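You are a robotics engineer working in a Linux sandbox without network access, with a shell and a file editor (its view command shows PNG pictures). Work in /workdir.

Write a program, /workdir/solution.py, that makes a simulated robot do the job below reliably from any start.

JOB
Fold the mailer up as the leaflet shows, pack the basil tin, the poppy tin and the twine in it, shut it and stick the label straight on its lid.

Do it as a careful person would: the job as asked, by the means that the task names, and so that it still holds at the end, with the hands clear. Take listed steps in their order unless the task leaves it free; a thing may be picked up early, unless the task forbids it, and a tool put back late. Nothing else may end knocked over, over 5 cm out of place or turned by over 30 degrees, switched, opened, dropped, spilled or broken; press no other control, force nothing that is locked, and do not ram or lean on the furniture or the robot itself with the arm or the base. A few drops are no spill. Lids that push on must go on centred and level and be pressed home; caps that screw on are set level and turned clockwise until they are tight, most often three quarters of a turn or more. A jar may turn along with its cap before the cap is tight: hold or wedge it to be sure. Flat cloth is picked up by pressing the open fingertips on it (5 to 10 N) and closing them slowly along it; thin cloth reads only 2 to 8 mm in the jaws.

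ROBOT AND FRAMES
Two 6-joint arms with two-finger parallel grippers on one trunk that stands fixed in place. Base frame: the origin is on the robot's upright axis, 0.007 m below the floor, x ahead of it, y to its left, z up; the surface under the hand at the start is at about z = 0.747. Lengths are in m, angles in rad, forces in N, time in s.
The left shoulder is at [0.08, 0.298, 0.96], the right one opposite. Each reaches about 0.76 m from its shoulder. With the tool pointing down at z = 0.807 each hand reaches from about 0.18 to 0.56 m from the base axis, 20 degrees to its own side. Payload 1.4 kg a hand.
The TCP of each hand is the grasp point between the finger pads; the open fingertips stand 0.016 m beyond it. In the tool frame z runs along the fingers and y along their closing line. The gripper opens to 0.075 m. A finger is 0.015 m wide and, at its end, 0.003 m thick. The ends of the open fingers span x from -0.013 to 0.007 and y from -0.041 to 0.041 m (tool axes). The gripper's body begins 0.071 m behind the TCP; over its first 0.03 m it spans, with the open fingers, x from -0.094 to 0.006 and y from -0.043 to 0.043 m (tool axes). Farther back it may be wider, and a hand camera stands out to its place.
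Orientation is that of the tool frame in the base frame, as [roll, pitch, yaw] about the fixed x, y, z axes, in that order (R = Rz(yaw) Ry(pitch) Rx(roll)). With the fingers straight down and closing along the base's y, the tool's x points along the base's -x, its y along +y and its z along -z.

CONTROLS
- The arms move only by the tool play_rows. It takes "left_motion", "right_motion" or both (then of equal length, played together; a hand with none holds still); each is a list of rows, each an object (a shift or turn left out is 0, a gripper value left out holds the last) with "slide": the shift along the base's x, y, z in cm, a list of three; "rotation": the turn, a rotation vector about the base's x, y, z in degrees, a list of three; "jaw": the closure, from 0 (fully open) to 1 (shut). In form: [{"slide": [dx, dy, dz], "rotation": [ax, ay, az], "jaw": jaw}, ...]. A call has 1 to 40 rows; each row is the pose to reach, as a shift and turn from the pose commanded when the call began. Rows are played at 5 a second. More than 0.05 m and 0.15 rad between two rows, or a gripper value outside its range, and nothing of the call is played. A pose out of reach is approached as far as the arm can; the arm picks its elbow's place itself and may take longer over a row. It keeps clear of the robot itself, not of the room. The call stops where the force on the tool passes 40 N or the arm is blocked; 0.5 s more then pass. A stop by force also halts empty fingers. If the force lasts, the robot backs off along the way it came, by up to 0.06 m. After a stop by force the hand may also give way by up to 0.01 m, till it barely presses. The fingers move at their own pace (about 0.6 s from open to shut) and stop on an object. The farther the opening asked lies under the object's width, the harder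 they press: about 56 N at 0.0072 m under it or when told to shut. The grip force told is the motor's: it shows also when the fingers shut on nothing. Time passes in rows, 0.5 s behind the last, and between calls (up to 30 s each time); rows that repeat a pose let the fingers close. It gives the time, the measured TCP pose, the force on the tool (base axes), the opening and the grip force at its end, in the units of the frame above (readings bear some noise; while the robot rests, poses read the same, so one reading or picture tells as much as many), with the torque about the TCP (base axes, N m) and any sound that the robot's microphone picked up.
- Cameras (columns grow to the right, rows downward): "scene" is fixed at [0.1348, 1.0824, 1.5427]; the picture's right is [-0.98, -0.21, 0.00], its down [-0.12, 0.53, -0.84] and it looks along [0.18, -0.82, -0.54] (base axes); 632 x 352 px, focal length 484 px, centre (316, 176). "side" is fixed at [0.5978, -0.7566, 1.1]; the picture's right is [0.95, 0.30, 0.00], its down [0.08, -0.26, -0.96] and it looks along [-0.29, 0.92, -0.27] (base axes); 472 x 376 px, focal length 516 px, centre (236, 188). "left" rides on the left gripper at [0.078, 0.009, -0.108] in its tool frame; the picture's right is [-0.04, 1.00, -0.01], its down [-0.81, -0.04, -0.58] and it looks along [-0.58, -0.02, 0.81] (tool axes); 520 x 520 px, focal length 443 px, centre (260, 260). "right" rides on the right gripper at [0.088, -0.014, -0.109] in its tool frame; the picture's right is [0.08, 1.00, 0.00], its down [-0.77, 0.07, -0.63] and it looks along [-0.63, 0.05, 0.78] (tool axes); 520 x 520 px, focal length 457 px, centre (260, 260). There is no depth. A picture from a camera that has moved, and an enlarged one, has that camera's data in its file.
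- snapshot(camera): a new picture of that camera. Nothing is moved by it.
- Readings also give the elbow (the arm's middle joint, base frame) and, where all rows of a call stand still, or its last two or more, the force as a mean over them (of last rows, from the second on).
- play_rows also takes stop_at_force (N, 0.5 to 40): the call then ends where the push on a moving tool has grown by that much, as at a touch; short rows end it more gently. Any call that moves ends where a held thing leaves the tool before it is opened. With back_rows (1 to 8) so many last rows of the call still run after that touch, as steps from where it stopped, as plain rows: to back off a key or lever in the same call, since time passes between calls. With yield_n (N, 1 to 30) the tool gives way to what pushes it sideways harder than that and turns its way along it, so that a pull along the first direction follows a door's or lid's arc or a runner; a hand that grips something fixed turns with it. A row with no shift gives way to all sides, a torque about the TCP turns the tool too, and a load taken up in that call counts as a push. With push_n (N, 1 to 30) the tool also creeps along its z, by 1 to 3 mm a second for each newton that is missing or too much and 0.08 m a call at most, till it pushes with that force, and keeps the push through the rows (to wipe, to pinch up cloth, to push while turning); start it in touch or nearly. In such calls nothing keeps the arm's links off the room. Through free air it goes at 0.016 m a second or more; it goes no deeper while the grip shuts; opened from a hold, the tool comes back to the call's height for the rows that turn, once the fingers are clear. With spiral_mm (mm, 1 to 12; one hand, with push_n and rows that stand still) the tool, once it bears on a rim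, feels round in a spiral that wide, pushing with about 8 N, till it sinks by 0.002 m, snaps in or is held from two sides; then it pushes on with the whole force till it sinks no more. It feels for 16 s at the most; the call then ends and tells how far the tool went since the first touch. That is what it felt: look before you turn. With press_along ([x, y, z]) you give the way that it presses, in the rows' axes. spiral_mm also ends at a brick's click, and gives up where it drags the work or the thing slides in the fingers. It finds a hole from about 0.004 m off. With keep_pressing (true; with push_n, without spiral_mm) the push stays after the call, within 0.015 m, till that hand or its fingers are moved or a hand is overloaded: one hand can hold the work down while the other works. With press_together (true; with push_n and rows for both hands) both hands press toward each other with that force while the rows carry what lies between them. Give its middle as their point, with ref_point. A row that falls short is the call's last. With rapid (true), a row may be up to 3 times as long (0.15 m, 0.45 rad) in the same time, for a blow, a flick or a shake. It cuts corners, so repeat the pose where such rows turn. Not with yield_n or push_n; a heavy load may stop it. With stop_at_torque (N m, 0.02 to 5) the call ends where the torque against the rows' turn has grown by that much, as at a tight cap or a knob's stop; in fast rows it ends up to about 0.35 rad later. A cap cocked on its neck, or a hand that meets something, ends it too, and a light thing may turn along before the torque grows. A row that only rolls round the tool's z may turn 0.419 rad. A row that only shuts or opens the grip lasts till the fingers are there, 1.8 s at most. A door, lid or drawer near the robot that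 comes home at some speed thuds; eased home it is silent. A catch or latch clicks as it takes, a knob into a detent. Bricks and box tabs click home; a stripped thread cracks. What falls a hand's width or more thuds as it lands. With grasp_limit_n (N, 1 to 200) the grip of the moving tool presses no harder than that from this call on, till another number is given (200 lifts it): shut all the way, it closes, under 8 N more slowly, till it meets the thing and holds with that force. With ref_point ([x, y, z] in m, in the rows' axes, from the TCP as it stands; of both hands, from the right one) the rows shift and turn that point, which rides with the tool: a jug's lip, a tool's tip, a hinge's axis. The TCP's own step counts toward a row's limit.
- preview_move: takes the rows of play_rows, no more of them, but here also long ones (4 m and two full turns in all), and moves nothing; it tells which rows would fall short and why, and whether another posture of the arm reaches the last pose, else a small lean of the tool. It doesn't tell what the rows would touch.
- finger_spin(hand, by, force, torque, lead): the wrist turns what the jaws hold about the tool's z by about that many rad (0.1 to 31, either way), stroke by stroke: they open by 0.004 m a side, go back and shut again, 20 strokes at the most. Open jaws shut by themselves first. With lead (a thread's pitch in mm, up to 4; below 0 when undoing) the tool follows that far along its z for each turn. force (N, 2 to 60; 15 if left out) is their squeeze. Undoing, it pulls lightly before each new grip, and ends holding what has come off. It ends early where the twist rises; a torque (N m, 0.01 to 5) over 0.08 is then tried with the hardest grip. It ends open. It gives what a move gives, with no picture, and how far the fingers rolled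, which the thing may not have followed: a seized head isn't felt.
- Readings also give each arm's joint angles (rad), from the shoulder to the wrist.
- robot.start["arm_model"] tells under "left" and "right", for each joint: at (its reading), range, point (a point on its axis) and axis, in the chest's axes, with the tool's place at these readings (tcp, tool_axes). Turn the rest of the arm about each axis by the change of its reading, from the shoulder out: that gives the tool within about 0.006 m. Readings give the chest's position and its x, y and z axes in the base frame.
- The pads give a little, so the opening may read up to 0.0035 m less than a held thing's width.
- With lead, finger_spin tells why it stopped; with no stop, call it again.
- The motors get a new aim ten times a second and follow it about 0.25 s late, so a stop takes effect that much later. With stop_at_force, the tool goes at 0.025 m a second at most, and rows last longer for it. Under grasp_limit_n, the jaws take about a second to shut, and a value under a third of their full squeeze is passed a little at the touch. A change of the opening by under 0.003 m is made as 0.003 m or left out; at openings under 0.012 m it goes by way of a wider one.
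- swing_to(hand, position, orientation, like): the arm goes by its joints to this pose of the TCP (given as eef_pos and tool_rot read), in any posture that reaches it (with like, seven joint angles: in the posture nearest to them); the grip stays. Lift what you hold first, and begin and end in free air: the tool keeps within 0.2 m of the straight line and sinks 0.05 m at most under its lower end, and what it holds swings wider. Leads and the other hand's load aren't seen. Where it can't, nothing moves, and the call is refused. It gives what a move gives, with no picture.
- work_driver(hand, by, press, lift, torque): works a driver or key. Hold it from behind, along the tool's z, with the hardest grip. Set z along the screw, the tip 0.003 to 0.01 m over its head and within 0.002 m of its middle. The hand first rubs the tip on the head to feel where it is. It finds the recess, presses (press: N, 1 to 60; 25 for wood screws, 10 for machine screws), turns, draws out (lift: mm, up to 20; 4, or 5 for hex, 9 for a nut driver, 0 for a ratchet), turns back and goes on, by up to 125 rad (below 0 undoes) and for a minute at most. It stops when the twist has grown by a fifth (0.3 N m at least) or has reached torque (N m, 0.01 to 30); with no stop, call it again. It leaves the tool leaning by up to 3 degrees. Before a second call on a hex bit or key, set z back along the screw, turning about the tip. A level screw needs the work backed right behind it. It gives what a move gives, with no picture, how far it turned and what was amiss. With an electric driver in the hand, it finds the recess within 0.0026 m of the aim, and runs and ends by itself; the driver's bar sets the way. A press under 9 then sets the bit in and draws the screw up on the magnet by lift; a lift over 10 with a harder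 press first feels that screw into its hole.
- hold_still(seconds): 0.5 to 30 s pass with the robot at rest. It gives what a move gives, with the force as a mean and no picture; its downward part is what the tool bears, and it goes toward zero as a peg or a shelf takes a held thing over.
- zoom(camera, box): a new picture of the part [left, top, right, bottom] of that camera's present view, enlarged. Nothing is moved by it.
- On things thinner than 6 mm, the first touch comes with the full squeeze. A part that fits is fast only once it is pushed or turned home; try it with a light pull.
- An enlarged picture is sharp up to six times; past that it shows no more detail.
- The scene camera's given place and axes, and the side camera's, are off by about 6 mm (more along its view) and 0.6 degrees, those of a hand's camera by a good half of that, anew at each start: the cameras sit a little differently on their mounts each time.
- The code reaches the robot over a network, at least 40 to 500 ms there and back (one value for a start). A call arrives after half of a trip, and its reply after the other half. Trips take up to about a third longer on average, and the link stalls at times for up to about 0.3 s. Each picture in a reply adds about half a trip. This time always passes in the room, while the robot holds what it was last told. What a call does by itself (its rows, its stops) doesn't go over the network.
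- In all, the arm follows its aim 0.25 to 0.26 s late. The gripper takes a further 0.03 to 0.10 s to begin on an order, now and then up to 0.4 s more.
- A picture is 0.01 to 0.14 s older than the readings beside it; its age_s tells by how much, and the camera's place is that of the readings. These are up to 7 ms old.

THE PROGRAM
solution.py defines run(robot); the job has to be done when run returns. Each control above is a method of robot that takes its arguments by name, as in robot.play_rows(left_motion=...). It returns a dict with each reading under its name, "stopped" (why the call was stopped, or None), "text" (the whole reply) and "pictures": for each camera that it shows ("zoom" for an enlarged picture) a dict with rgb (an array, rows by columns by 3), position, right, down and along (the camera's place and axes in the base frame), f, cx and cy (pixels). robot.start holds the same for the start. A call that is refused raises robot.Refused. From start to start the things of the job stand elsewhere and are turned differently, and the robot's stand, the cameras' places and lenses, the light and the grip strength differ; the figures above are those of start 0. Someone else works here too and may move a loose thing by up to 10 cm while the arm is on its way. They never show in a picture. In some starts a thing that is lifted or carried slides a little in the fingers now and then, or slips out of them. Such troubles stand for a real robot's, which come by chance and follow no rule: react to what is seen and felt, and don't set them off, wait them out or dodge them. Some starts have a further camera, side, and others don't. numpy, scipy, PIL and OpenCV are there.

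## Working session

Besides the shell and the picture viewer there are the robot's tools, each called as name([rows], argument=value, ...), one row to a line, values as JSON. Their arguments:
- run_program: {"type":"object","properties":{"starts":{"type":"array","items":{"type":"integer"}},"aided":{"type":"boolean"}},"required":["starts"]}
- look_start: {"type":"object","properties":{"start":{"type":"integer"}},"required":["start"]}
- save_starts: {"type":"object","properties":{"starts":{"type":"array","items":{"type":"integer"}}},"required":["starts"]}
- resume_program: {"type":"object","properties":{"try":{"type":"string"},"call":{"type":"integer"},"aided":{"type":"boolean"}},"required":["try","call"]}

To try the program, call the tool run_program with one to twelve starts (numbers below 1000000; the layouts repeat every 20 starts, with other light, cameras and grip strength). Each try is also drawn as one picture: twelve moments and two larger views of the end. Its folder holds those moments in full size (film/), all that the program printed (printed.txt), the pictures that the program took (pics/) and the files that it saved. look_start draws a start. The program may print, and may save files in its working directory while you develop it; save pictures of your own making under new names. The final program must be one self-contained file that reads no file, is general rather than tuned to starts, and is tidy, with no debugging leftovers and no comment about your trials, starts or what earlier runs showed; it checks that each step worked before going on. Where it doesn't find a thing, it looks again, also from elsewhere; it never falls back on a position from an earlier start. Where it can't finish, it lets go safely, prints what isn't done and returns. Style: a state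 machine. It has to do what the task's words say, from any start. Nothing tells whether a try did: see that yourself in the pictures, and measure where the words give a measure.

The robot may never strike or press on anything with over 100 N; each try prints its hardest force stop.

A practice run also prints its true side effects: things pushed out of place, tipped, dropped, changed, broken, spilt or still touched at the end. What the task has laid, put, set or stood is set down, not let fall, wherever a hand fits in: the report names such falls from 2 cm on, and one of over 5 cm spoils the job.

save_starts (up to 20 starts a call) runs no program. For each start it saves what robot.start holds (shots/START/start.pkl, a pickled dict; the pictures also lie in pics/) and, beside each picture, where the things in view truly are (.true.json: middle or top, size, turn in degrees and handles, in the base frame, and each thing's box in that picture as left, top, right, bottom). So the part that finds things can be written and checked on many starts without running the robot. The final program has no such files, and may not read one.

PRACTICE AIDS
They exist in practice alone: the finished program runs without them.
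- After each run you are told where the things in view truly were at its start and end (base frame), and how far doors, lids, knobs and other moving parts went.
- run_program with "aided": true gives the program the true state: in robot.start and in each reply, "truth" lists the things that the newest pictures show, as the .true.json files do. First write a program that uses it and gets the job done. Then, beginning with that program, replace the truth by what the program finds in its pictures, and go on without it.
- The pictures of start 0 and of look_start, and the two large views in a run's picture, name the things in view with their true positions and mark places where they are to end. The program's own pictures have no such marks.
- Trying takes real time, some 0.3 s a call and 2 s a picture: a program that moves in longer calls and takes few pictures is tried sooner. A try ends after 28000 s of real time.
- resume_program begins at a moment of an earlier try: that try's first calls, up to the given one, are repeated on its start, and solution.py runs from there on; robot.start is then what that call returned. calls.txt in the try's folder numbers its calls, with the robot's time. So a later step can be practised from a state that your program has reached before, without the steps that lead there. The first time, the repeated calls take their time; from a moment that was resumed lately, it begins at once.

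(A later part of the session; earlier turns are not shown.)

```bash
cd /workdir && cat src/f_job.py src/h_pack.py
```

```text
# ---------------------------------------------------------- finding things

# Views of the blank: fingertip place, lean ahead and inward, camera bearing, gap.
CALIBRATION_VIEWS = [((30, 80, 170), 10, 0, 0, OPEN), ((40, 90, 130), 0, 0, 0, 0), ((30, 130, 80), 0, 45, 70, 0),
                     ((60, 130, 70), 10, 35, -40, OPEN), ((0, 120, 70), 0, 0, -60, 0), ((-40, 110, 60), 0, 0, 90, 0),
                     ((-40, 40, 70), 25, 20, 40, 0), ((130, 100, 80), 35, 10, 20, 0), ((150, 90, 90), 0, 15, 120, 0),
                     ((40, 110, 80), -25, 35, 120, 0)]
GOODS = "basil tin", "poppy tin", "twine"
# How the sides and the lid stand where they have not stayed shut.
SPRUNG_OPEN = [{side + " outer": 52, side + " top": 30, side + " inner": 74} for side in ("left", "right")] + [{"lid": 48, "flap": 60}]


class Seeing(Workplace):
    def clear_view(self):
        """Takes the hands to where they hide least of the table from the scene camera."""
        table = np.array(list(product(range(220, 620, 30), range(-260, 320, 30), [742])))

        def waiting(arm):
            places = [hinge(arm.chain.base, Z, arm.sign * degrees) @ self.rest(arm)[0] for degrees in (0, 45, -70)]
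            return min(places, key=lambda T: self.scene_view.hidden(table, arm.balls(arm.joints_for(T), OPEN)).sum())

        self.move({arm: [self.rest(arm), waiting(arm)] for arm in self.arms}, 200)

    def find_mailer(self):
        self.clear_view()
        self.mailer, score = find_blank(self.overview(), 742.0)
        picture = self.overview(apply(self.mailer, 1.15 * BLANK_RIM[0]))
        picture.card_green = self.card_green["scene"] = card_green_at(picture, self.mailer)
        sight = sight_blank(picture, inv(self.mailer) @ picture.pose, 30, 0.03)
        if not sight or sight[3] < 0.3:
            self.mailer = None
            raise Trouble("the mailer is not to be seen")
        (points, pixels, normals), share = sight[2:]

        def level(v):
            return self.mailer @ pose(v[:3], rotvec(v[3] * Z))

        def misfit(v):
            return np.sum((picture.project(apply(level(v), points), picture.told @ nudge(v[4:])) - pixels) * normals, 1)

        spread = np.r_[50, 50, 15, 0.2, [4] * 3, [0.007] * 3]
        v, _ = gauss_newton(misfit, np.zeros(10), spread, 3, 100)
        v, _ = gauss_newton(misfit, v, spread, 3)
        self.mailer, self.scene_error = level(v), nudge(v[4:])
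        self.trace(f'scene {score:.2f} {share:.2f} {len(points)}')

    def calibrate(self, arm, views):
        """Learns the errors of an arm's readings from pictures of the flat blank."""
        out = []
        for point, ahead, inward, side, gap in views:
            waypoint = self.site(arm)(point, lean(ahead, inward, bearing(side)), gap)
            if self.ease(arm, [waypoint], self.gauge(arm)) < 8:
                out += ['-']
                continue
            self.travel(arm, waypoint)
            picture = self.look(arm)
            if not arm.sights:
                picture.card_green = self.card_green[arm.side] = card_green_at(picture, self.mailer)
            if len(arm.fingers) < 4:
                arm.fingers.append(finger_edges(picture, arm.mount @ nudge(arm.errors[arm.MOUNT]), arm.gap))
            sight = sight_blank(picture, inv(self.mailer) @ picture.pose)
            if sight and sight[3] > 0.5:
                points, pixels, normals = sight[2]
                arm.add_sight((apply(self.mailer, points), pixels, normals), self.mailer @ sight[0])
                arm.calibrate()
            out += ['%.1f' % apart(self.mailer @ sight[0] @ inv(arm.mount @ nudge(arm.errors[arm.MOUNT])), arm.tip)[0] if sight and sight[3] > 0.5 else 'x']
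        self.trace(arm.side[0] + ' cal ' + ' '.join(out))

    def find_things(self, attempt):
        self.find_mailer()
        self.travel(self.left, self.rest(self.left))
        self.calibrate(self.right, CALIBRATION_VIEWS[:2])
        self.find_feeder()
        self.calibrate(self.right, CALIBRATION_VIEWS[2:8])
        self.travel(self.right, self.rest(self.right))
        self.calibrate(self.left, CALIBRATION_VIEWS[:8])
        self.find_goods()

    def outlook(self, arm):
        return self.site(arm)((-60, 160, 190), lean(17, 4, Y), OPEN)

    def unsettled(self):
        """The folds that were worked on since they were last measured, and so may have come out any way."""
        return [name for name in PANELS if self.folds[name] != self.measured[name]]

    def measure(self, pictures, loose=()):
        """Fits the mailer's place and folds to the pictures, and gives the share of its edges that were found."""
        loose = [name for name in loose if name not in self.fixed]
        guesses = [self.folds] + [self.measured] * (self.measured != self.folds)
        guesses += [{**self.folds, **sprung} for sprung in SPRUNG_OPEN if set(sprung) <= set(loose)]
        views = [CardView(picture, self.arms) for picture in pictures]
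        mailer, folds, share = fit_shape(views, self.mailer, guesses, loose, self.fixed)
        self.fitted(pictures, mailer, folds, share, loose)
        if share > 0.4:
            self.mailer, self.measured = mailer, dict(folds)
            self.folds.update(folds)
        return share

    def survey(self):
        """Measures the mailer, if need be more than once; hands that hold nothing go where they see it well."""
        share, loose = 1, self.unsettled()
        for _ in range(4):
            expected, doubting = self.mailer, share < 0.55
            for arm in sorted(self.arms, key=lambda arm: -self.ease(arm, [self.outlook(arm)], self.gauge(arm))):
                if not arm.push.any() and not arm.carrying:
                    self.travel(arm, self.outlook(arm))
            pictures = [self.look(arm) for arm in self.arms]
            if doubting:
                pictures.append(self.overview(card_points(self.mailer, self.folds)[:, None] + np.outer((-100, 100), X + Y)))
            share = self.measure(pictures, PANELS if doubting else loose)
            if share > (0.4 if doubting else 0.55) and apart(expected, self.mailer)[0] < 25:
                return
        raise Trouble("the mailer can't be made out")

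    def label_in(self, picture, guess=None):
        """The pose of the label on its feeder, or None."""
        if guess is None:
            guess = find_label(TopView(picture, self.arms, self.table + 75, 3.0))
        label = None if guess is None else fit_label(picture, self.arms, guess, vec(12, 12, 4, 0.02, 0.02, 0.1))
        return None if label is None else pose(label[:3, 3], rot(Z, yaw_of(label)))

    def goods_in(self, picture):
        view = TopView(picture, self.arms, self.table + 20, 1.0)
        return {name: Good(*drum) for name, drum in {**find_tins(view), **find_twine(view)}.items()}

    def find_feeder(self):
        """Looks for the label where it was last seen, then all over the right of the table."""
        places = [] if self.feeder is None else [(self.feeder[:3, 3], 240)]
        places += [(vec(x, y, self.table + 75), 360) for x, y in ((480, -290), (400, -420), (640, -420), (640, -180), (340, -200))]
        for place, distance in places:
            label = self.label_in(self.view(self.right, place, distance))
            if label is not None:
                self.feeder = label
                return
        raise Trouble("the label is not to be seen")

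    def find_goods(self, names=GOODS):
        for x, y in (480, 280), (320, 300), (640, 330), (470, 480), (600, 120), (400, 40), (280, 480), (620, 520), (250, 130):
            self.goods.update(self.goods_in(self.view(self.left, vec(x, y, self.table), 420)))
            if all(name in self.goods for name in names):
                return
        raise Trouble("not to be seen: " + ", ".join(name for name in names if name not in self.goods))


# ---------------------------------------------------- packing and labelling

# Where each thing goes in the mailer, and how far the fingers lean there to pass between the front wall and the lid.
BERTHS = {"basil tin": (vec(11, -46, 0), 43), "poppy tin": (vec(11, 46, 0), 43), "twine": (vec(-19, 0, 0), 27)}
LABEL_PLACE = pose((0, -17, 54.8))


class Packing(Folding):
    def grip(self, foot, tilt, heading, lift=0.0):
        """Fingertip pose for a drum that stands on this point."""
        turn = rot(Z, heading)
        return pose(foot + turn @ (tilt / 7, 0, 5 + tilt / 18 + lift), turn @ pointing(*lean(tilt, 0, -X)))

    def best_grip(self, name, foot, tilts):
        """The easiest grip of a thing at this point: its ease, tilt and heading."""
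        arm, room, options = self.left, self.gauge(self.left, name), []
        for tilt, heading in product(tilts, range(-135, 136, 15)):
            waypoints = [(self.grip(foot, tilt, heading, lift), OPEN) for lift in (0, 40)]
            ease = min(15, self.ease(arm, waypoints, room))
            if ease > -20:
                points, radii = arm.balls(arm.joints_for(waypoints[0][0]), OPEN)
                ahead = (points[:, 0] + radii - 0.3 * (points[:, 2] - self.table)).max()
                ease = min(ease, max(600, foot[0] + 45) - ahead)
            options.append((ease - abs(heading) / 30, ease, tilt, heading))
        return max(options, key=lambda option: option[0])[1:]

    def foot(self, name):
        return vec(*self.goods[name].top[:2], self.table)

    def find_again(self, name):
        """Looks at a thing from near by, and further afield if it has gone."""
        for turned in 0, 45, -45:
            if name not in self.goods:
                self.find_goods([name])
            picture = self.view(self.left, self.goods[name].top, 230, turned)
            del self.goods[name]
            self.goods.update(self.goods_in(picture))
            if name in self.goods:
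                return
        raise Trouble(f"the {name} is not to be seen")

    def reach_for(self, name, tilt, heading):
        """Brings the open fingers over a thing, and gives its foot as it shows from there."""
        arm, foot = self.left, self.foot(name)
        self.travel(arm, (self.grip(foot, tilt, heading, 40), OPEN))
        seen, across = self.goods_in(self.look(arm)).get(name), rot(Z, heading) @ Y
        if seen and np.hypot(*(seen.top - foot)[:2]) < 22:
            return foot + across * (across @ (seen.top - foot))
        self.find_again(name)
        if np.linalg.norm(self.foot(name) - foot) > 10:
            raise Trouble(f"the {name} has moved")
        self.travel(arm, (self.grip(self.foot(name), tilt, heading, 40), OPEN))
        return self.foot(name)

    def pick_up(self, name, tilt, heading):
        arm, foot, radius = self.left, self.reach_for(name, tilt, heading), self.goods[name].radius
        self.move({arm: [self.grip(foot, tilt, heading, 18)]})
        self.settle(arm, tolerance=2)
        self.move({arm: [self.grip(foot, tilt, heading)]}, 40)
        if arm.short()[2] > -9:
            self.settle(arm, tolerance=2, tries=2)
            self.move({arm: [0.0] * 4}, grasp_limit_n=20)
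        self.trace(f'{name} tilt {tilt} heading {heading} gap {arm.gap:.1f} of {2 * radius:.1f} short {arm.short().round()}')
        self.glance('gripped')
        if not -9 < arm.gap - 2 * radius < 5:
            self.move({arm: [OPEN, OPEN, self.grip(foot, tilt, heading, 40)]})
            raise Trouble(f"the fingers missed the {name}")
        del self.goods[name]
        around = [foot + rot(Z, degrees) @ (radius - 10, 0, 10) for degrees in range(0, 360, 60)]
        arm.carrying, arm.taken_at = [(*point, 10) for point in apply(inv(arm.goal), around)], arm.goal
        self.move({arm: [self.grip(foot, tilt, heading, 35)]})

    def set_down(self, name, foot, tilt, heading, height):
        arm = self.left
        self.travel(arm, (self.grip(foot, tilt, heading, height), 0.0), 120)
        self.settle(arm, tolerance=2)
        width, arm.carrying = arm.gap, []
        if width < 25:
            raise Trouble(f"the {name} slipped out of the fingers")
        self.move({arm: [self.grip(foot, tilt, heading, 8)]}, 50)
        self.settle(arm, tolerance=2, tries=1)
        self.move({arm: [self.grip(foot, tilt, heading), -1.5 * Z]}, 30)
        self.trace(f'{name} down, short {arm.short().round()}')
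        self.glance('down')
        self.goods[name] = Good(foot + 20 * Z, width / 2 + 1)
        self.move({arm: [0 * Z] + [width + 7] * 3}, grasp_limit_n=200)
        self.move({arm: [self.grip(foot, tilt, heading, height)]})

    def park(self, name, zones):
        """Moves a thing to a free place outside the zones, where it is easy to take again."""
        self.find_again(name)
        ease, tilt, heading = self.best_grip(name, self.foot(name), (20, 35, 45, 5, -18))
        others = [good for other, good in self.goods.items() if other != name]
        places = [vec(x, y, self.table) for x, y in product(range(350, 561, 35), range(250, 581, 30))]
        for place in sorted(places, key=lambda place: place[1] + 0.3 * abs(place[0] - 470)):
            if zone_distance(zones, place) < 35 or any(good.distance(place[None]) < 65 for good in others):
                continue
            there, later = (self.best_grip(name, place, [t]) for t in (tilt, BERTHS[name][1]))
            if min(ease, there[0], later[0]) > 0:
                self.pick_up(name, tilt, heading)
                return self.set_down(name, place, *there[1:], 35)
        raise Trouble(f"the {name} can't be moved aside ({ease})")

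    def packed(self, name):
        return name in self.goods and np.all(np.abs(apply(inv(self.mailer), self.goods[name].top)) < (45, 85, 50))

    def pack(self, name):
        berth, tilt = BERTHS[name]
        self.travel(self.right, self.rest(self.right))
        self.find_again(name)
        ease, _, heading = self.best_grip(name, self.foot(name), [tilt])
        if ease < 2:
            return self.park(name, [apply(self.mailer, LEFT_ROOM)])
        self.pick_up(name, tilt, heading)
        self.set_down(name, apply(self.mailer, berth + CARD / 2 * Z), tilt, yaw_of(self.mailer), 70)
        self.find_again(name)

    def take_label(self):
        """Peels the label off the feeder by its near end. Gives the fingertips' pose in the label's frame."""
        arm, target = self.right, self.mailer @ LABEL_PLACE
        self.travel(self.left, self.site(self.left)((10, 190, 150), lean(0, 30, Y), OPEN))
        self.find_feeder()
        room, label, options = self.gauge(arm, "feeder", "arm"), self.feeder, []
        places = (label, -70, 30), (label, -31, 1), (label, -15, 70), (target, -15, 75), (target, -60, 25), (target, -27, 22)
        for camera, swivel in product((-Y, Y), range(-30, 36, 5)):
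            R = rot(Y, 32) @ rot(Z, swivel) @ pointing(X, camera)
            ease = self.ease(arm, [(frame @ pose((x, 0, z), R), 24) for frame, x, z in places], room)
            options.append((min(12, ease) - abs(swivel) / 10, R, swivel, camera))
        _, R, swivel, camera = max(options, key=lambda option: option[0])

        def at(x, z):
            return self.feeder @ pose((x, 0, z), R)

        self.travel(arm, (at(-70, 40), OPEN))
        nearer = self.label_in(self.look(arm), label)
        if nearer is None:
            self.find_feeder()
            self.travel(arm, (at(-70, 40), OPEN))
        else:
            self.feeder = nearer
        self.move({arm: [(at(-70, 15), 40.0), (at(-52, 1), 24.0)]})
        self.settle(arm)
        self.move({arm: [at(-31, 1)]}, 40)
        self.settle(arm)
        self.move({arm: [12.0, (at(-31, 3), 6.0), (at(-31, 5), 0.0), 0.0, 0.0]}, grasp_limit_n=40)
        self.trace(f'label swivel {swivel} {camera[1]} gap {arm.gap:.1f}')
        self.move({arm: [at(x, z) for x, z in ((-30, 8), (-27, 20), (-20, 35), (-15, 55), (-15, 80))]}, 20)
        hanging = inv(pose(R=R)) @ pose(R=rot(Y, 38)) @ pose(31 * X)
        arm.carrying, arm.taken_at = [(*apply(hanging, (x, y, 0)), 12) for x, y in product((-11, 31), (-18, 18))], at(-31, 8)
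        return pose(R=R), hanging

    def label_near(self, picture, expected):
        fits = (fit_label(picture, self.arms, expected @ hinge(-31 * X, Z, askew), vec(8, 10, 3, 0.04, 0.08, 0.2))
                for askew in (0, 15, -15))
        label = next((fit for fit in fits if fit is not None), None)
        self.held(picture, label, expected=expected)
        return label

    def held_label(self, hanging):
        """The label as it hangs from the fingers, seen from above together with the lid; or None."""
        for turned in 0, 45, -45:
            expected = self.right.tip @ hanging
            picture = self.view(self.left, apply(expected, 20 * X), 240, turned)
            label = self.label_near(picture, expected)
            if label is not None:
                self.measure([picture])
                return label

    def stick_label(self, attempt):
        arm, helper = self.right, self.left
        (grip, hanging), aim = self.take_label(), self.mailer @ LABEL_PLACE

        def at(x, z):
            return aim @ pose((x, 0, z)) @ grip

        self.travel(arm, (at(-15, 75), 0.0), 120)
        for _ in range(3):
            self.settle(arm)
            label = self.held_label(hanging)
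            if label is None:
                raise Trouble("the label is not in the fingers")
            edge = pose(apply(label, 42.5 * X), rot(Z, np.degrees(np.arctan2(-label[0, 1], label[1, 1]))))
            wanted = self.mailer @ LABEL_PLACE @ pose(42.5 * X)
            edge[2, 3] = wanted[2, 3]
            aim = wanted @ inv(edge) @ pose(-arm.short() * (1, 1, 0)) @ aim
            self.trace('label off %s %.1f' % ((inv(wanted) @ edge)[:2, 3], yaw_of(inv(wanted) @ edge)))
            self.move({arm: [at(-15, 72)]})
            if np.all(apart(edge, wanted) < vec(6, 0.05)):
                break
        site = Site(self.mailer @ LABEL_PLACE, helper)
        self.travel(helper, site((15, 110, 90), SIDEWAYS, 30))
        for x, z in (-15, 55), (-15, 41), (-22, 26), (-27, 10):
            self.move({arm: [at(x, z)]}, 25)
            self.settle(arm, tries=2)
        arm.carrying = []
        self.move({helper: [site((18, 70, 60), SIDEWAYS, 30), site((20, 0, 15), SIDEWAYS, 30)]}, 150)
        self.move({helper: [site((20, 0, 3), SIDEWAYS, 30), -10 * Z]}, 30)
        self.move({arm: [8.0, 8.0]})
        self.move({arm: [at(-34, 10), at(-43, 12), at(-60, 25)]}, 20)
        self.release(helper)
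        self.labelled = True

    def rub_label(self, attempt):
        """Presses the label down all over, where it is seen to lie."""
        arm, upright, wanted = self.left, lean(0, 12, Y), self.mailer @ LABEL_PLACE
        self.travel(self.right, self.rest(self.right))
        label = self.label_near(self.view(arm, wanted[:3, 3], 240, 45 * attempt), wanted)
        if label is None:
            raise Trouble("the label is not on the lid")
        site = Site(pose((*label[:2, 3], wanted[2, 3]), rot(Z, yaw_of(label))), arm)
        self.travel(arm, site((0, -16, 20), upright))
        for x, y in product((0, -30, 30), (-16, 16)):
            self.move({arm: [site((x, y, 12), upright), site((x, y, 3), upright), -10 * Z, 0 * Z, site((x, y, 12), upright)]}, 80)
        self.rubbed = True
        print("The label lies {:.0f} mm and {:.0f} degrees from its place.".format(*vec(1, 57.3) * apart(site.frame, wanted)))
```

```bash
cd /workdir && sed -n 1,230p src/g_fold.py
```

```text
# ----------------------------------------------------------------- folding

# Torque (N mm) at which each kind of crease yields.
CREASE = {"front": 215, "back": 215, "lid": 195, "flap": 185, "ear": 22, "outer": 110, "top": 105, "inner": 105, "wing": 95}
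SIDEWAYS = lean(0, 35, Y)
HANDHOLDS = ("left inner", vec(0, 188, 0)), ("left outer", vec(0, 140, 0)), ("lid", vec(160, 60, 0))
EAR_IN = 68
LATCHED = {"front ear": 89.5, "back ear": 89.5, "outer": 89.5, "top": 81.5, "inner": 97.7}
ROCKING_DRIFT = pose((6, -3, 0), rot(Z, 3))
WING_FORK = {"left": lean(0, 62, -Y), "right": lean(0, 55, Y)}


def sprung(degrees):
    """The angle to which a crease springs back."""
    return 0.58 * max(0, degrees - 12)


def at_angle(value, degrees):
    return value(degrees) if callable(value) else value


def ramp(angles, values):
    return lambda degrees: np.interp(degrees, angles, values)


def turning(*keys):
    """Attitude that goes through keys of (fold angle, lean ahead, lean inward, camera bearing)."""
    angles, *columns = zip(*keys)

    def attitude(degrees):
        ahead, inward, side = (np.interp(degrees, angles, column) for column in columns)
        return lean(ahead, inward, bearing(side))

    return attitude


class Folding(Seeing):
    def seen_from(self, arm):
        """The folds as they are for this arm's site, in which its own side is the left one."""
        swap = {"left": arm.side, "right": self.other(arm).side}
        return {name: self.folds[" ".join(swap.get(word, word) for word in name.split())] for name in PANELS}

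    def spot(self, arm, panel, point, **folds):
        return apply(panel_poses({**self.seen_from(arm), **folds})[panel], point)

    def work(self, arm, path, speed=30, **options):
        """Moves one hand while the other, if it holds the mailer down, pushes back as hard."""
        holder, paths, push = self.other(arm), {arm: path}, arm.push
        if holder.push[2] < -5:
            paths[holder] = []
            for waypoint in path:
                push = next((part for part in waypoint if np.ndim(part) == 1), push)
                paths[holder].append(vec(*(-0.7 * push[:2]), holder.push[2]))
        self.move(paths, speed, **options)

    def hold(self, arm, gap, press, *options):
        """Presses the mailer down, by the first pair of point and attitude that there is room for."""
        site, room = self.site(arm), self.gauge(arm, "card")
        point, attitude = max(options, key=lambda option: min(12, self.ease(arm, [site(*option, gap)], room)))
        self.travel(arm, site(self.spot(arm, "floor", point) + 20 * Z, attitude, gap))
        self.move({arm: [site(point + 3 * Z, attitude, gap), -press * Z]}, 50)
        self.folds["floor"] = self.measured["floor"] = 0
        out = ''
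        for _ in range(2 if gap else 0):
            out += ' %s' % np.degrees(rot_log((arm.tip @ inv(arm.goal))[:3, :3]))
            self.move({arm: [(arm.tip, -press * Z)]})
        self.trace('hold' + out + ' force %s' % arm.force, gap)

    def release(self, arm, lift=25):
        if arm.push.any():
            self.move({arm: [0 * Z, arm.goal @ pose(lift * Z / arm.goal[2, 2])]}, 100)

    def sweep(self, arm, crease, point, angles, attitude, gap=0, finger=None, along=0, panel=None, most=5, offset=0 * Z,
              overlap=0):
        """Carries a fingertip round a crease, pushing as hard as the crease needs, and harder where it falls short."""
        site, folds, name = self.site(arm, offset), self.seen_from(arm), crease.replace("left", arm.side)
        _, pivot, axis, _ = PANELS[crease]
        rest, extra = sprung(folds[crease]) if arm.push.any() else folds[crease], 0.0
        out = ''
        for first, last in zip(angles, angles[1:]):
            path, self.planned = [], []
            for degrees in np.linspace(first, last, 2 + int(abs(last - first) / 12))[1:]:
                poses = panel_poses({**folds, crease: degrees})
                tip = apply(poses[panel or crease], at_angle(point, degrees))
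                turn = poses[crease][:3, :3] @ axis
                way = np.cross(turn, tip - apply(poses[crease], pivot))
                load = np.interp(degrees, (rest, max(rest, 0) / 0.58 + 12), (0, 1))
                if crease in ("front", "back"):
                    load *= np.interp(degrees, (131, 140), (1, 1.5))
                push = CREASE[crease.split()[-1]] * load / np.linalg.norm(way) + extra * min(1, 3 * load) * (last > first)
                force = push * unit(way) + at_angle(along, degrees) * np.cross(turn, unit(way)) * (last > first)
                if overlap:
                    tip = tip - unit(way) * bulge(at_angle(attitude, degrees), unit(way), overlap)
                path.append(site(tip, at_angle(attitude, degrees), at_angle(gap, degrees), finger) + site.force(*force))
                self.planned.append({**self.folds, name: max(rest, degrees)})
            self.work(arm, path)
            self.folds[name], rest = max(rest, last), max(rest, sprung(last))
            way = site.force(*unit(way))[0]
            short = arm.short() @ way
            extra = np.clip(extra + short / (way @ arm.give() @ way), -1, most)
            out += ' %d:%.1f/%.0f' % (last, push, short)
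            self.glance('%s %d' % (name, last))
        self.trace(name + out)

    def drag(self, goal):
        """Slides the mailer over the table under the open fingertips of both hands."""
        places = {}
        for arm in self.right, self.left:
            room, still, options = self.gauge(arm, "card"), self.gauge(arm, "card", "arm"), []
            for (panel, point), attitude in product(HANDHOLDS, (SIDEWAYS, lean(0, 8, Y), lean(18, 8, Y), lean(5, 20, -X))):
                if abs(self.spot(arm, panel, point, floor=0)[2]) < 15:
                    start, end = (Site(mailer, arm)(point, attitude, 60) for mailer in (self.mailer, goal))
                    options.append((min(15, self.ease(arm, [start], room), self.ease(arm, [end], still)), point, attitude))
            _, point, attitude = max(options, key=lambda option: option[0])
            places[arm] = Site(np.eye(4), arm)(point + 2 * Z, attitude)[0]
            self.travel(arm, self.site(arm)(self.spot(arm, "floor", point) + 20 * Z, attitude, 60))
        self.move({arm: [self.mailer @ place, -3.5 * Z] for arm, place in places.items()}, 40)
        pulls = {arm: 4 * unit(((goal - self.mailer) @ place)[:3, 3] + 1e-6) for arm, place in places.items()}
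        self.planned = None
        self.mailer = goal
        self.move({arm: [(pose(pulls[arm]) @ goal @ place, pulls[arm] - 3.5 * Z), (goal @ place, -3.5 * Z)]
                   for arm, place in places.items()}, 40)
        self.trace('dragged %s' % [arm.short().round() for arm in self.arms])
        self.move({arm: [0 * Z, goal @ pose(25 * Z) @ place] for arm, place in places.items()}, 100)

    def bring(self, station):
        for _ in range(4):
            if self.lies_at(station, 12):
                return
            self.drag(station)
            self.survey()

    def pry(self, arm, crease, edge, attitude, gap, push, angles):
        """Lifts a flat panel off the table by pushing the outer finger against its cut edge."""
        out = np.cross(Z, PANELS[crease][2])
        site = self.site(arm)
        self.travel(arm, site(edge + 6 * out + 20 * Z, attitude(0), gap, out))
        self.move({arm: [site(edge + 5 * out, attitude(0), gap, out), -2 * Z]}, 30)
        offset = -arm.short() * Z
        site = self.site(arm, offset)
        self.work(arm, [site(edge, attitude(0), gap, out) + site.force(*(-push * out - 2 * Z)), site.force(*(-push * out))])
        across = site.force(*out)[0]
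        self.trace('pry z %.1f edge %.1f' % (offset[2], across @ arm.short()))
        self.sweep(arm, crease, edge, angles, attitude, gap, out, push, None, 1, offset - across * (across @ arm.short()))
        self.work(arm, [(0 * Z,), self.site(arm)(edge + 9 * out + 28 * Z, attitude(0), gap, out)], 60)

    def lift_back(self, attempt):
        """Starts the back wall's fold: a finger slides under the lid by way of its left wing."""
        def fork(degrees):
            return lean(0, 66, rot(Y, -np.clip(degrees - 5, 0, 85)) @ -X)

        arm, holder, lower, gap = self.left, self.right, X - Z, ramp((0, 60), (70, 30))
        if self.folds["left wing"] < 9:
            self.hold(holder, OPEN, 22, ((130, 50, 0), lean(0, 30, Y)), ((105, 50, 0), lean(5, 28, Y)),
                      ((125, 72, 0), lean(10, 12, Y)), ((90, 50, 0), lean(8, 25, Y)))
            self.pry(arm, "left wing", vec(168, 139.3, 0), lambda a: lean(14, 12 - 0.5 * a, -X), 30,
                     (6, 7.5, 5)[attempt % 3], (0, 15, 28, 42))
            self.folds["left wing"] = 15
            self.release(holder)
            return
        self.hold(holder, 40, 20, ((-5, 25, 0), lean(0, 30, Y)))
        site = self.site(arm)
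        self.travel(arm, site((155, 160, 30), fork(0), 70, lower))
        self.move({arm: [site((155, 160, 12), fork(0), 70, lower), site((155, 150, 0), fork(0), 70, lower), -1.5 * Z]}, 30)
        self.work(arm, [site((155, 72, 0), fork(0), 70, lower) + site.force(0, -3, -1.5)], 40)
        self.trace('under %s' % arm.short().round())
        self.sweep(arm, "back", (155, 72, -11), (8, 25, 50, 78, 35), fork, gap, lower, most=2)
        self.work(arm, [site(swung("back", 35, (155, 165, -11)), fork(35), gap(35), lower) + (0 * Z,)], 100)
        self.release(holder)

    def raise_front(self, attempt):
        """Pushing the lifted lid down rocks the front up, so that a fingertip gets under its edge."""
        def point(degrees):
            slant, depth = np.radians(min(90, degrees + 23)), np.interp(degrees, (32, 67), (17, 12))
            return -108.7 + depth * np.sin(slant), 32, -3 - depth * np.cos(slant)

        arm, holder, rest, attitude = self.right, self.left, self.folds["front"], lean(32, 8, Y)
        floor, aslant = vec(18, 45, 0), lean(8, 38, -X)
        self.bring(self.stations["front"])
        if rest >= 32:
            self.hold(holder, 0, 6, (floor, aslant))
        else:
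            rock = [self.site(holder)(swung("back", self.folds["back"] + turn, (170, 40, 5)), lean(25, 25, -X))
                    for turn in (10, 0, -9, -18)]
            self.travel(holder, rock[0])
        site, first = self.site(arm), max(32, rest - 5)
        start = swung("front", first, point(first))
        self.travel(arm, site(start + vec(-20, 0, 20), lean(27, 8, Y)))
        self.move({arm: [site(start - 20 * X, lean(27, 8, Y))]})
        if rest < 32:
            self.move({holder: rock})
            self.mailer = self.mailer @ ROCKING_DRIFT
            site = self.site(arm)
        self.move({arm: [site(start, attitude)]}, 40)
        self.settle(arm, tolerance=2)
        self.glance('under')
        if rest < 32:
            self.travel(holder, self.site(holder)(floor + 60 * Z, aslant))
            self.move({holder: [self.site(holder)(floor + 3 * Z, aslant)]})
        self.move({holder: [vec(-3, 0, -23)], arm: [site.force(*rot(Y, first) @ (4, 0, 3 * (rest < 25)))]}, 40)
        self.folds["front"] = max(20, rest / 0.58 + 12)
        angles = [first] + [a for a in (50, 75, 100, 125, 140, 151, 158, 160, 161 + attempt) if a > first + 10] + [70]
        self.sweep(arm, "front", point, angles, attitude, along=ramp((30, 65, 130, 160), (4.5, 1.5, 1.5, 0)), most=10)
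        self.work(arm, [site((-85, 32, 70), attitude) + (0 * Z,)], 100)
        self.folds.update({"floor": 0.1, "front": 88, "left front ear": -35, "right front ear": -35})
        self.release(holder)

    def raise_back(self, attempt):
        self.bring(self.stations["back"])
        arm, holder, hook, rest = self.left, self.right, lean(0, 62, -X), self.folds["back"]
        self.hold(holder, OPEN, 25, ((0, 188, 0), lean(0, 40, Y)))
        site = self.site(arm)
        self.travel(arm, site(swung("back", rest - 6, (168, 170, -10)), hook))
        self.move({arm: [site(swung("back", rest - 6, (168, 72, -10)), hook)]}, 100)
        angles = [rest - 4] + [a for a in (60, 90, 115, 132, 142, 143) if a > rest + 10] + [75]
        self.sweep(arm, "back", (168, 72, -8), angles, hook, along=ramp((30, 60, 130, 160), (0, 1, 1, 0)), most=2.5)
        self.work(arm, [site(swung("back", 72, (168, 170, -8)), hook) + (0 * Z,)], 80)
        self.release(holder)

    def fold_ears(self, arm):
        self.bring(self.stations[arm.side + " ears"])
        holder, site, folds = self.other(arm), self.site(arm), self.seen_from(arm)
        self.hold(holder, 24, 16, ((-2, 48, 0), lean(0, 32, Y)))
        for ear, start, above, point, attitude in (
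                ("left back ear", (80, 138, -30), (0, 50, 35), (76, 136, -1.5),
                 turning((-15, 35, 42, 10), (45, 42, 45, 25), (90, 35, 32, 70), (155, 30, 22, 80))),
                ("left front ear", (-80, 140, -20), (10, 35, 35), (-76, 139, -1.5),
                 turning((-15, 0, 40, 115), (60, 0, 42, 100), (155, 5, 32, 85)))):
            if folds[ear] < EAR_IN:
                first, start = folds[ear] - 10, self.spot(arm, ear, start)
```

```bash
cd /workdir && sed -n 230,460p src/g_fold.py
```

```text
                first, start = folds[ear] - 10, self.spot(arm, ear, start)
                self.travel(arm, site(start + above, attitude(first - 5)))
                self.move({arm: [site(start, attitude(first - 5))]}, 100)
                angles = [first] + [a for a in (60, 110, 150, 151) if a > first + 25] + [70]
                self.sweep(arm, ear, point, angles, attitude, overlap=20, most=2)
                self.work(arm, [site((np.sign(point[0]) * 20, 170, 60), attitude(80)) + (0 * Z,)], 120)
        self.release(holder)

    def lid_grip(self, arm, degrees, lift=0, following=1.0):
        turn = rot(Y, following * (90 - degrees))
        return self.site(arm)(swung("back", degrees, (203 + lift, 48, 0)), [turn @ way for way in lean(0, 32, Y)])

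    def take_lid(self, arm):
        """Takes the lid by its top and stands it upright, so as to hold the mailer by it."""
        rest = self.folds["back"] + 0.6 * self.folds["lid"]
        self.travel(arm, (self.lid_grip(arm, rest, 80, 0)[0], 64))
        self.move({arm: [self.lid_grip(arm, rest, 0, 0.4)[0]]}, 100)
        self.settle(arm, tolerance=2.5, tries=1)
        self.move({arm: [24.0, self.lid_grip(arm, rest / 2 + 45, 0, 0.6), 0.0, 0.0, self.lid_grip(arm, 90), -4 * Z]}, grasp_limit_n=40)
        self.folds.update(back=90, lid=0)
        self.trace('lid gap %.1f' % arm.gap)
        if arm.gap < 1.2:
            raise Trouble("the fingers missed the lid")

    def slide(self, arm, station):
        """Takes the mailer to a station by its lid, and looks where it has got to."""
        for _ in range(3):
            if not self.lies_at(station, 10):
                self.travel(self.other(arm), self.rest(self.other(arm)))
                self.move({arm: [0 * Z, station @ inv(self.mailer) @ arm.goal, -4 * Z]}, 50)
                self.mailer = station
            self.survey()
            if self.lies_at(station, 12):
                return

    def lies_at(self, station, reach):
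        distance, angle = apart(self.mailer, station)
        return distance < reach and np.degrees(angle) < reach / 3

    def leave_lid(self, arm):
        self.move({arm: [self.lid_grip(arm, 86), 0 * Z, 50.0, self.lid_grip(arm, 86, 90) + (50.0,)]}, 120)
        self.folds["back"] = 85

    def stand_side(self, arm):
        """Gets a finger under a flat side while the other hand lifts the mailer, and folds the side up and over."""
        site, holder = self.site(arm), self.other(arm)
        attitude = turning((10, 20, 48, 0), (60, 30, 42, 0), (90, 34, 30, 0))
        leaning, upright = (78, 91) if self.folds[holder.side + " outer"] < 45 else (87, 88)
        self.travel(arm, site((0, 250, 30), attitude(0)))
        self.move({arm: [site((0, 240, 4), attitude(0)), site((0, 192, 4), attitude(0))],
                   holder: [self.lid_grip(holder, 88, 72) + (0 * Z,), 0.0]}, 60)
        self.glance('lifted')
        self.move({arm: [site((0, 192, 22), attitude(0)) + site.force(0, 0, 1), 0.0, 0.0],
                   holder: [self.lid_grip(holder, 88), -6 * Z, self.lid_grip(holder, leaning)]}, 50)
        self.folds["back"] = leaning
        self.sweep(arm, "left outer", (0, 192, -1.5), (14, 40, 65, 92), attitude, ramp((35, 85), (0, 48)), -Y, 0, "left inner", 2)
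        self.folds[arm.side + " outer"] = 90
        for angles in (0, 60), (60, 90):
            self.sweep(arm, "left top", lambda a: (-2, 196 + a / 22, -1.5), angles, turning((0, 34, 30, 0), (80, 34, 6, 0)), 48,
                       -Y, panel="left inner", most=2)
            self.move({holder: [self.lid_grip(holder, upright)]}, 40)

    def catch_side(self, arm):
        """Stands a side that has sprung open upright again, with the outer finger."""
        site, holder, rest = self.site(arm), self.other(arm), self.folds[arm.side + " outer"]
        attitude, point = turning((50, 30, 48, 0), (90, 34, 32, 0)), vec(0, 146, -1.5)
        start = swung("left outer", rest - 14, point)
        self.move({holder: [self.lid_grip(holder, 89) + (-6 * Z,)]}, 40)
        self.travel(arm, site(start + vec(0, 35, 35), attitude(0), OPEN, Y))
        self.move({arm: [site(start, attitude(0), OPEN, Y)]})
        self.sweep(arm, "left outer", point, (rest - 10, 80, 92), attitude, ramp((60, 92), (OPEN, 55)), Y, most=2)
        self.work(arm, [site((0, 105, 45), lean(34, 16, -X), 46, Y) + site.force(0, -1, -1)])
        self.folds.update({arm.side + " outer": 90, arm.side + " top": 90, arm.side + " inner": 25})

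    def tuck_side(self, arm):
        """Swings the inner wall down, pinches it to the outer one and draws it down so that its tabs catch."""
        site, attitude = self.site(arm), turning((0, 34, 6, 0), (40, 34, 0, 0))
        self.folds["back"] = 89
        self.sweep(arm, "left inner", lambda a: (-2, 200 + a / 25, -1.5), (0, 35, 70), attitude,
                   lambda a: 12 + 36 * np.cos(np.radians(a)), -Y, -1, most=2)
        self.pinch_side(arm, 8.5)

    def pinch_side(self, arm, gap):
        """Pinches the inner wall to the outer one, which brings its tabs over their slots, and draws it down."""
        site, attitude = self.site(arm), lean(34, 0, -X)
        self.folds.update({arm.side + " outer": 90, arm.side + " top": 80, arm.side + " inner": 99})
        self.move({arm: [site((0, 100, 15), attitude, gap) + (-2 * Z,), gap, gap]}, 30, grasp_limit_n=200)
        self.glance('pinched %.1f %s' % (arm.gap, arm.short().round()))
        self.move({arm: [(arm.tip, -6 * Z), -12 * Z, gap, gap]}, 30)
        self.trace('drawn %.1f %s' % (arm.gap, arm.short().round()))
        self.work(arm, [(-5 * Z,), (30.0,), (0 * Z,), site((-20, 100, 85), attitude, 30)], 80)

    def closed(self, side):
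        outer, top, inner = (self.folds[f"{side} {part}"] for part in ("outer", "top", "inner"))
        return outer > 80 and outer + top + inner > 250

    def clicked(self):
        return self.heard.count("click") >= 2

    def latch_side(self, arm):
        """Presses on the top of a side, pinching it anew between times, until both its tabs are heard to click."""
        upright = lean(10, 15, Y)
        for gap, y, press in (None, 96, 20), (7, 96, 24), (9, 93, 26), (5, 99, 28):
            if self.clicked():
                break
            if gap:
                self.travel(arm, self.site(arm)((-10, 98, 80), lean(34, 0, -X), 32))
                self.move({arm: [self.site(arm)((0, 98, 16), lean(34, 0, -X), 32)]})
                self.settle(arm)
                self.pinch_side(arm, gap)
            self.survey()
            if not self.closed(arm.side):
                return
            site = self.site(arm)
            self.travel(arm, site((0, y, 70), upright, 40))
            self.settle(arm)
            self.move({arm: [site((0, y, 60), upright, 40), -press * Z, 40.0, 40.0, 0 * Z, site((0, y, 72), upright, 40)]}, 60)
        if self.clicked():
            latched = {"front": 88.3, **{f"{arm.side} {part}": degrees for part, degrees in LATCHED.items()}}
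            for known in self.folds, self.measured, self.fixed:
                known.update(latched)

    def close_side(self, arm):
        holder = self.other(arm)
        self.take_lid(holder)
        self.slide(holder, self.stations[arm.side + " side"])
        if not self.closed(arm.side):
            self.heard = ""
            (self.stand_side if self.folds[arm.side + " outer"] < 25 else self.catch_side)(arm)
            self.tuck_side(arm)
        self.latch_side(arm)
        if "right inner" in self.fixed:
            self.slide(holder, self.stations["box"])
        self.leave_lid(holder)

    def fold_wing(self, arm):
        site, attitude, rest = self.site(arm), WING_FORK[arm.side], self.folds[arm.side + " wing"]
        start = self.spot(arm, "left wing", (164, 127, -16))
        self.travel(arm, site(start + vec(0, 45, 20), attitude))
        self.move({arm: [site(start, attitude)]}, 100)
        self.sweep(arm, "left wing", (164, 126, -3), [rest - 10] + [a for a in (45, 90) if a > rest + 15] + [135], attitude,
                   lambda a: max(0, 38 * np.sin(np.radians(a)) + a / 11), -X, most=2)
        self.work(arm, [site((50, 62, 110), attitude, 11) + (0 * Z,), (11.0,)])
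        self.folds[arm.side + " wing"] = 165
        self.trace('pinched %.1f' % arm.gap)

    def leave_wing(self, arm):
        site, attitude = self.site(arm), WING_FORK[arm.side]
        self.folds[arm.side + " wing"] = 92
        self.move({arm: [site((40, 72, 110), attitude, 44) + (0 * Z,), site((38, 105, 112), attitude, 50)]}, 40)
        self.move({arm: [site((30, 170, 140), attitude, 50)]}, 120)

    def fold_flap(self, arm):
        site = self.site(arm)

        def attitude(degrees):
            return [rot(Y, np.interp(degrees, (0, 100), (-5, 22))) @ way for way in lean(0, 40, Y)]

        start = self.spot(arm, "flap", (252, 25, -16))
        self.move({arm: [site(start + 35 * Z, attitude(0)), site(start, attitude(0))]}, 100)
        self.sweep(arm, "flap", (251, 25, -3), (-15, 18, 32, 48, 65, 85, 105), attitude, ramp((0, 60, 105), (0, 45, 52)), -X,
                   along=ramp((40, 90), (-1, 1)), most=4, offset=site.force(-7, 0, 0)[0])

    def straddle(self, arm, lid, flap, wider=0, y=-15):
        """Waypoint with one fingertip on the flap and the other on the lid."""
        turn = rot(Y, 22 - lid)
        front = self.spot(arm, "flap", (248, y, -3), lid=lid, flap=flap)
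        gap = (self.spot(arm, "lid", (213, y, -3), lid=lid) - front) @ rot(Y, -lid) @ X / np.cos(np.radians(22))
        attitude = [rot(Y, np.interp(lid, (0, 63, 70, 78), (22, -41, -43, -8))) @ way for way in lean(0, 40, Y)]
        return self.site(arm)(front + gap * turn @ X, attitude, gap + wider, X)

    def shut_lid(self, attempt):
        """Pinches the flap toward the lid and lowers both, while the other hand stands behind the mailer as a stop."""
        arm, stop, first, rest = self.right, self.left, max(0, self.folds["lid"]), min(80, self.folds["flap"])

        def step(lid, flap=118):
            along = np.interp(lid, (20, 62), (5, 4.2 + attempt / 2)) * np.interp(flap, (rest, 112), (0, 1))
            across = (CREASE["lid"] * np.interp(lid, (first, first / 0.58 + 12), (0, 1)) - 22 * along) / 80
            return self.straddle(arm, lid, flap) + self.site(arm).force(*rot(Y, -lid) @ (-across, 0, -along))

        behind = [self.site(stop)(point, lean(0, 57, -X)) for point in ((85, 60, 40), (72, 34, 8), (62, 32, 1))]
        self.travel(stop, behind[0])
        self.move({stop: behind[1:]})
        self.settle(stop, tolerance=2, tries=1)
        self.move({stop: [-6 * Z]})
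        tip, gap = self.straddle(arm, first, rest - 8, 10)
        self.travel(arm, (pose(self.site(arm).force(*rot(Y, -first) @ (0, 0, 32))[0]) @ tip, gap))
        self.move({arm: [tip]})
        self.work(arm, [step(first, flap) for flap in (rest + 5, 90, 102)] + [step(first + 3, 110), step(first + 6, 116)])
        for lid in [a for a in (25, 45) if a > first + 15] + [62, 70]:
            self.work(arm, [step(lid - 5), step(lid)])
            self.glance('lid %d %s' % (lid, arm.short().round()))
        for lid, press, wider in (73, 3.5, 0), (78, 4.5, 0), (86, 6, 20), (90, 12, 20):
            self.work(arm, [self.straddle(arm, lid, 118, wider) + (-press * Z,)] * 2, 50)
            self.glance('lid %d %s' % (lid, arm.short().round()))
        self.folds.update(lid=91, flap=89)
        self.release(arm, 40)
        self.move({stop: [0 * Z, behind[1], behind[0]]})

    def bend_right_wing(self, attempt):
        self.take_lid(self.left)
        self.slide(self.left, self.stations["box"])
        self.fold_wing(self.right)
        self.leave_wing(self.right)
        self.leave_lid(self.left)

    def bend_flap(self, attempt):
        left, right = self.arms
        self.take_lid(right)
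        self.slide(right, self.stations["box"])
        self.fold_wing(left)
        self.move({left: [self.site(left)((51, 62, 110), WING_FORK["left"], 0), 0.0, 0.0, -6 * Z]}, grasp_limit_n=40)
        self.folds["left wing"] = 172
        self.move({right: [0 * Z, 30.0, self.lid_grip(right, 89, 85) + (30.0,)]}, 100)
        self.trace('wing gap %.1f' % left.gap)
        if not 3.5 < left.gap < 12:
            raise Trouble("the fingers missed the left wing")
        self.fold_flap(right)
        tip, gap = self.straddle(right, 0, 50, 10, 25)
        self.move({right: [self.straddle(right, 0, 85, 4, 25) + (-1 * Z,), (tip, gap, 0 * Z), pose(35 * Z) @ tip]})
        self.folds["flap"] = 62
        self.leave_wing(left)
```

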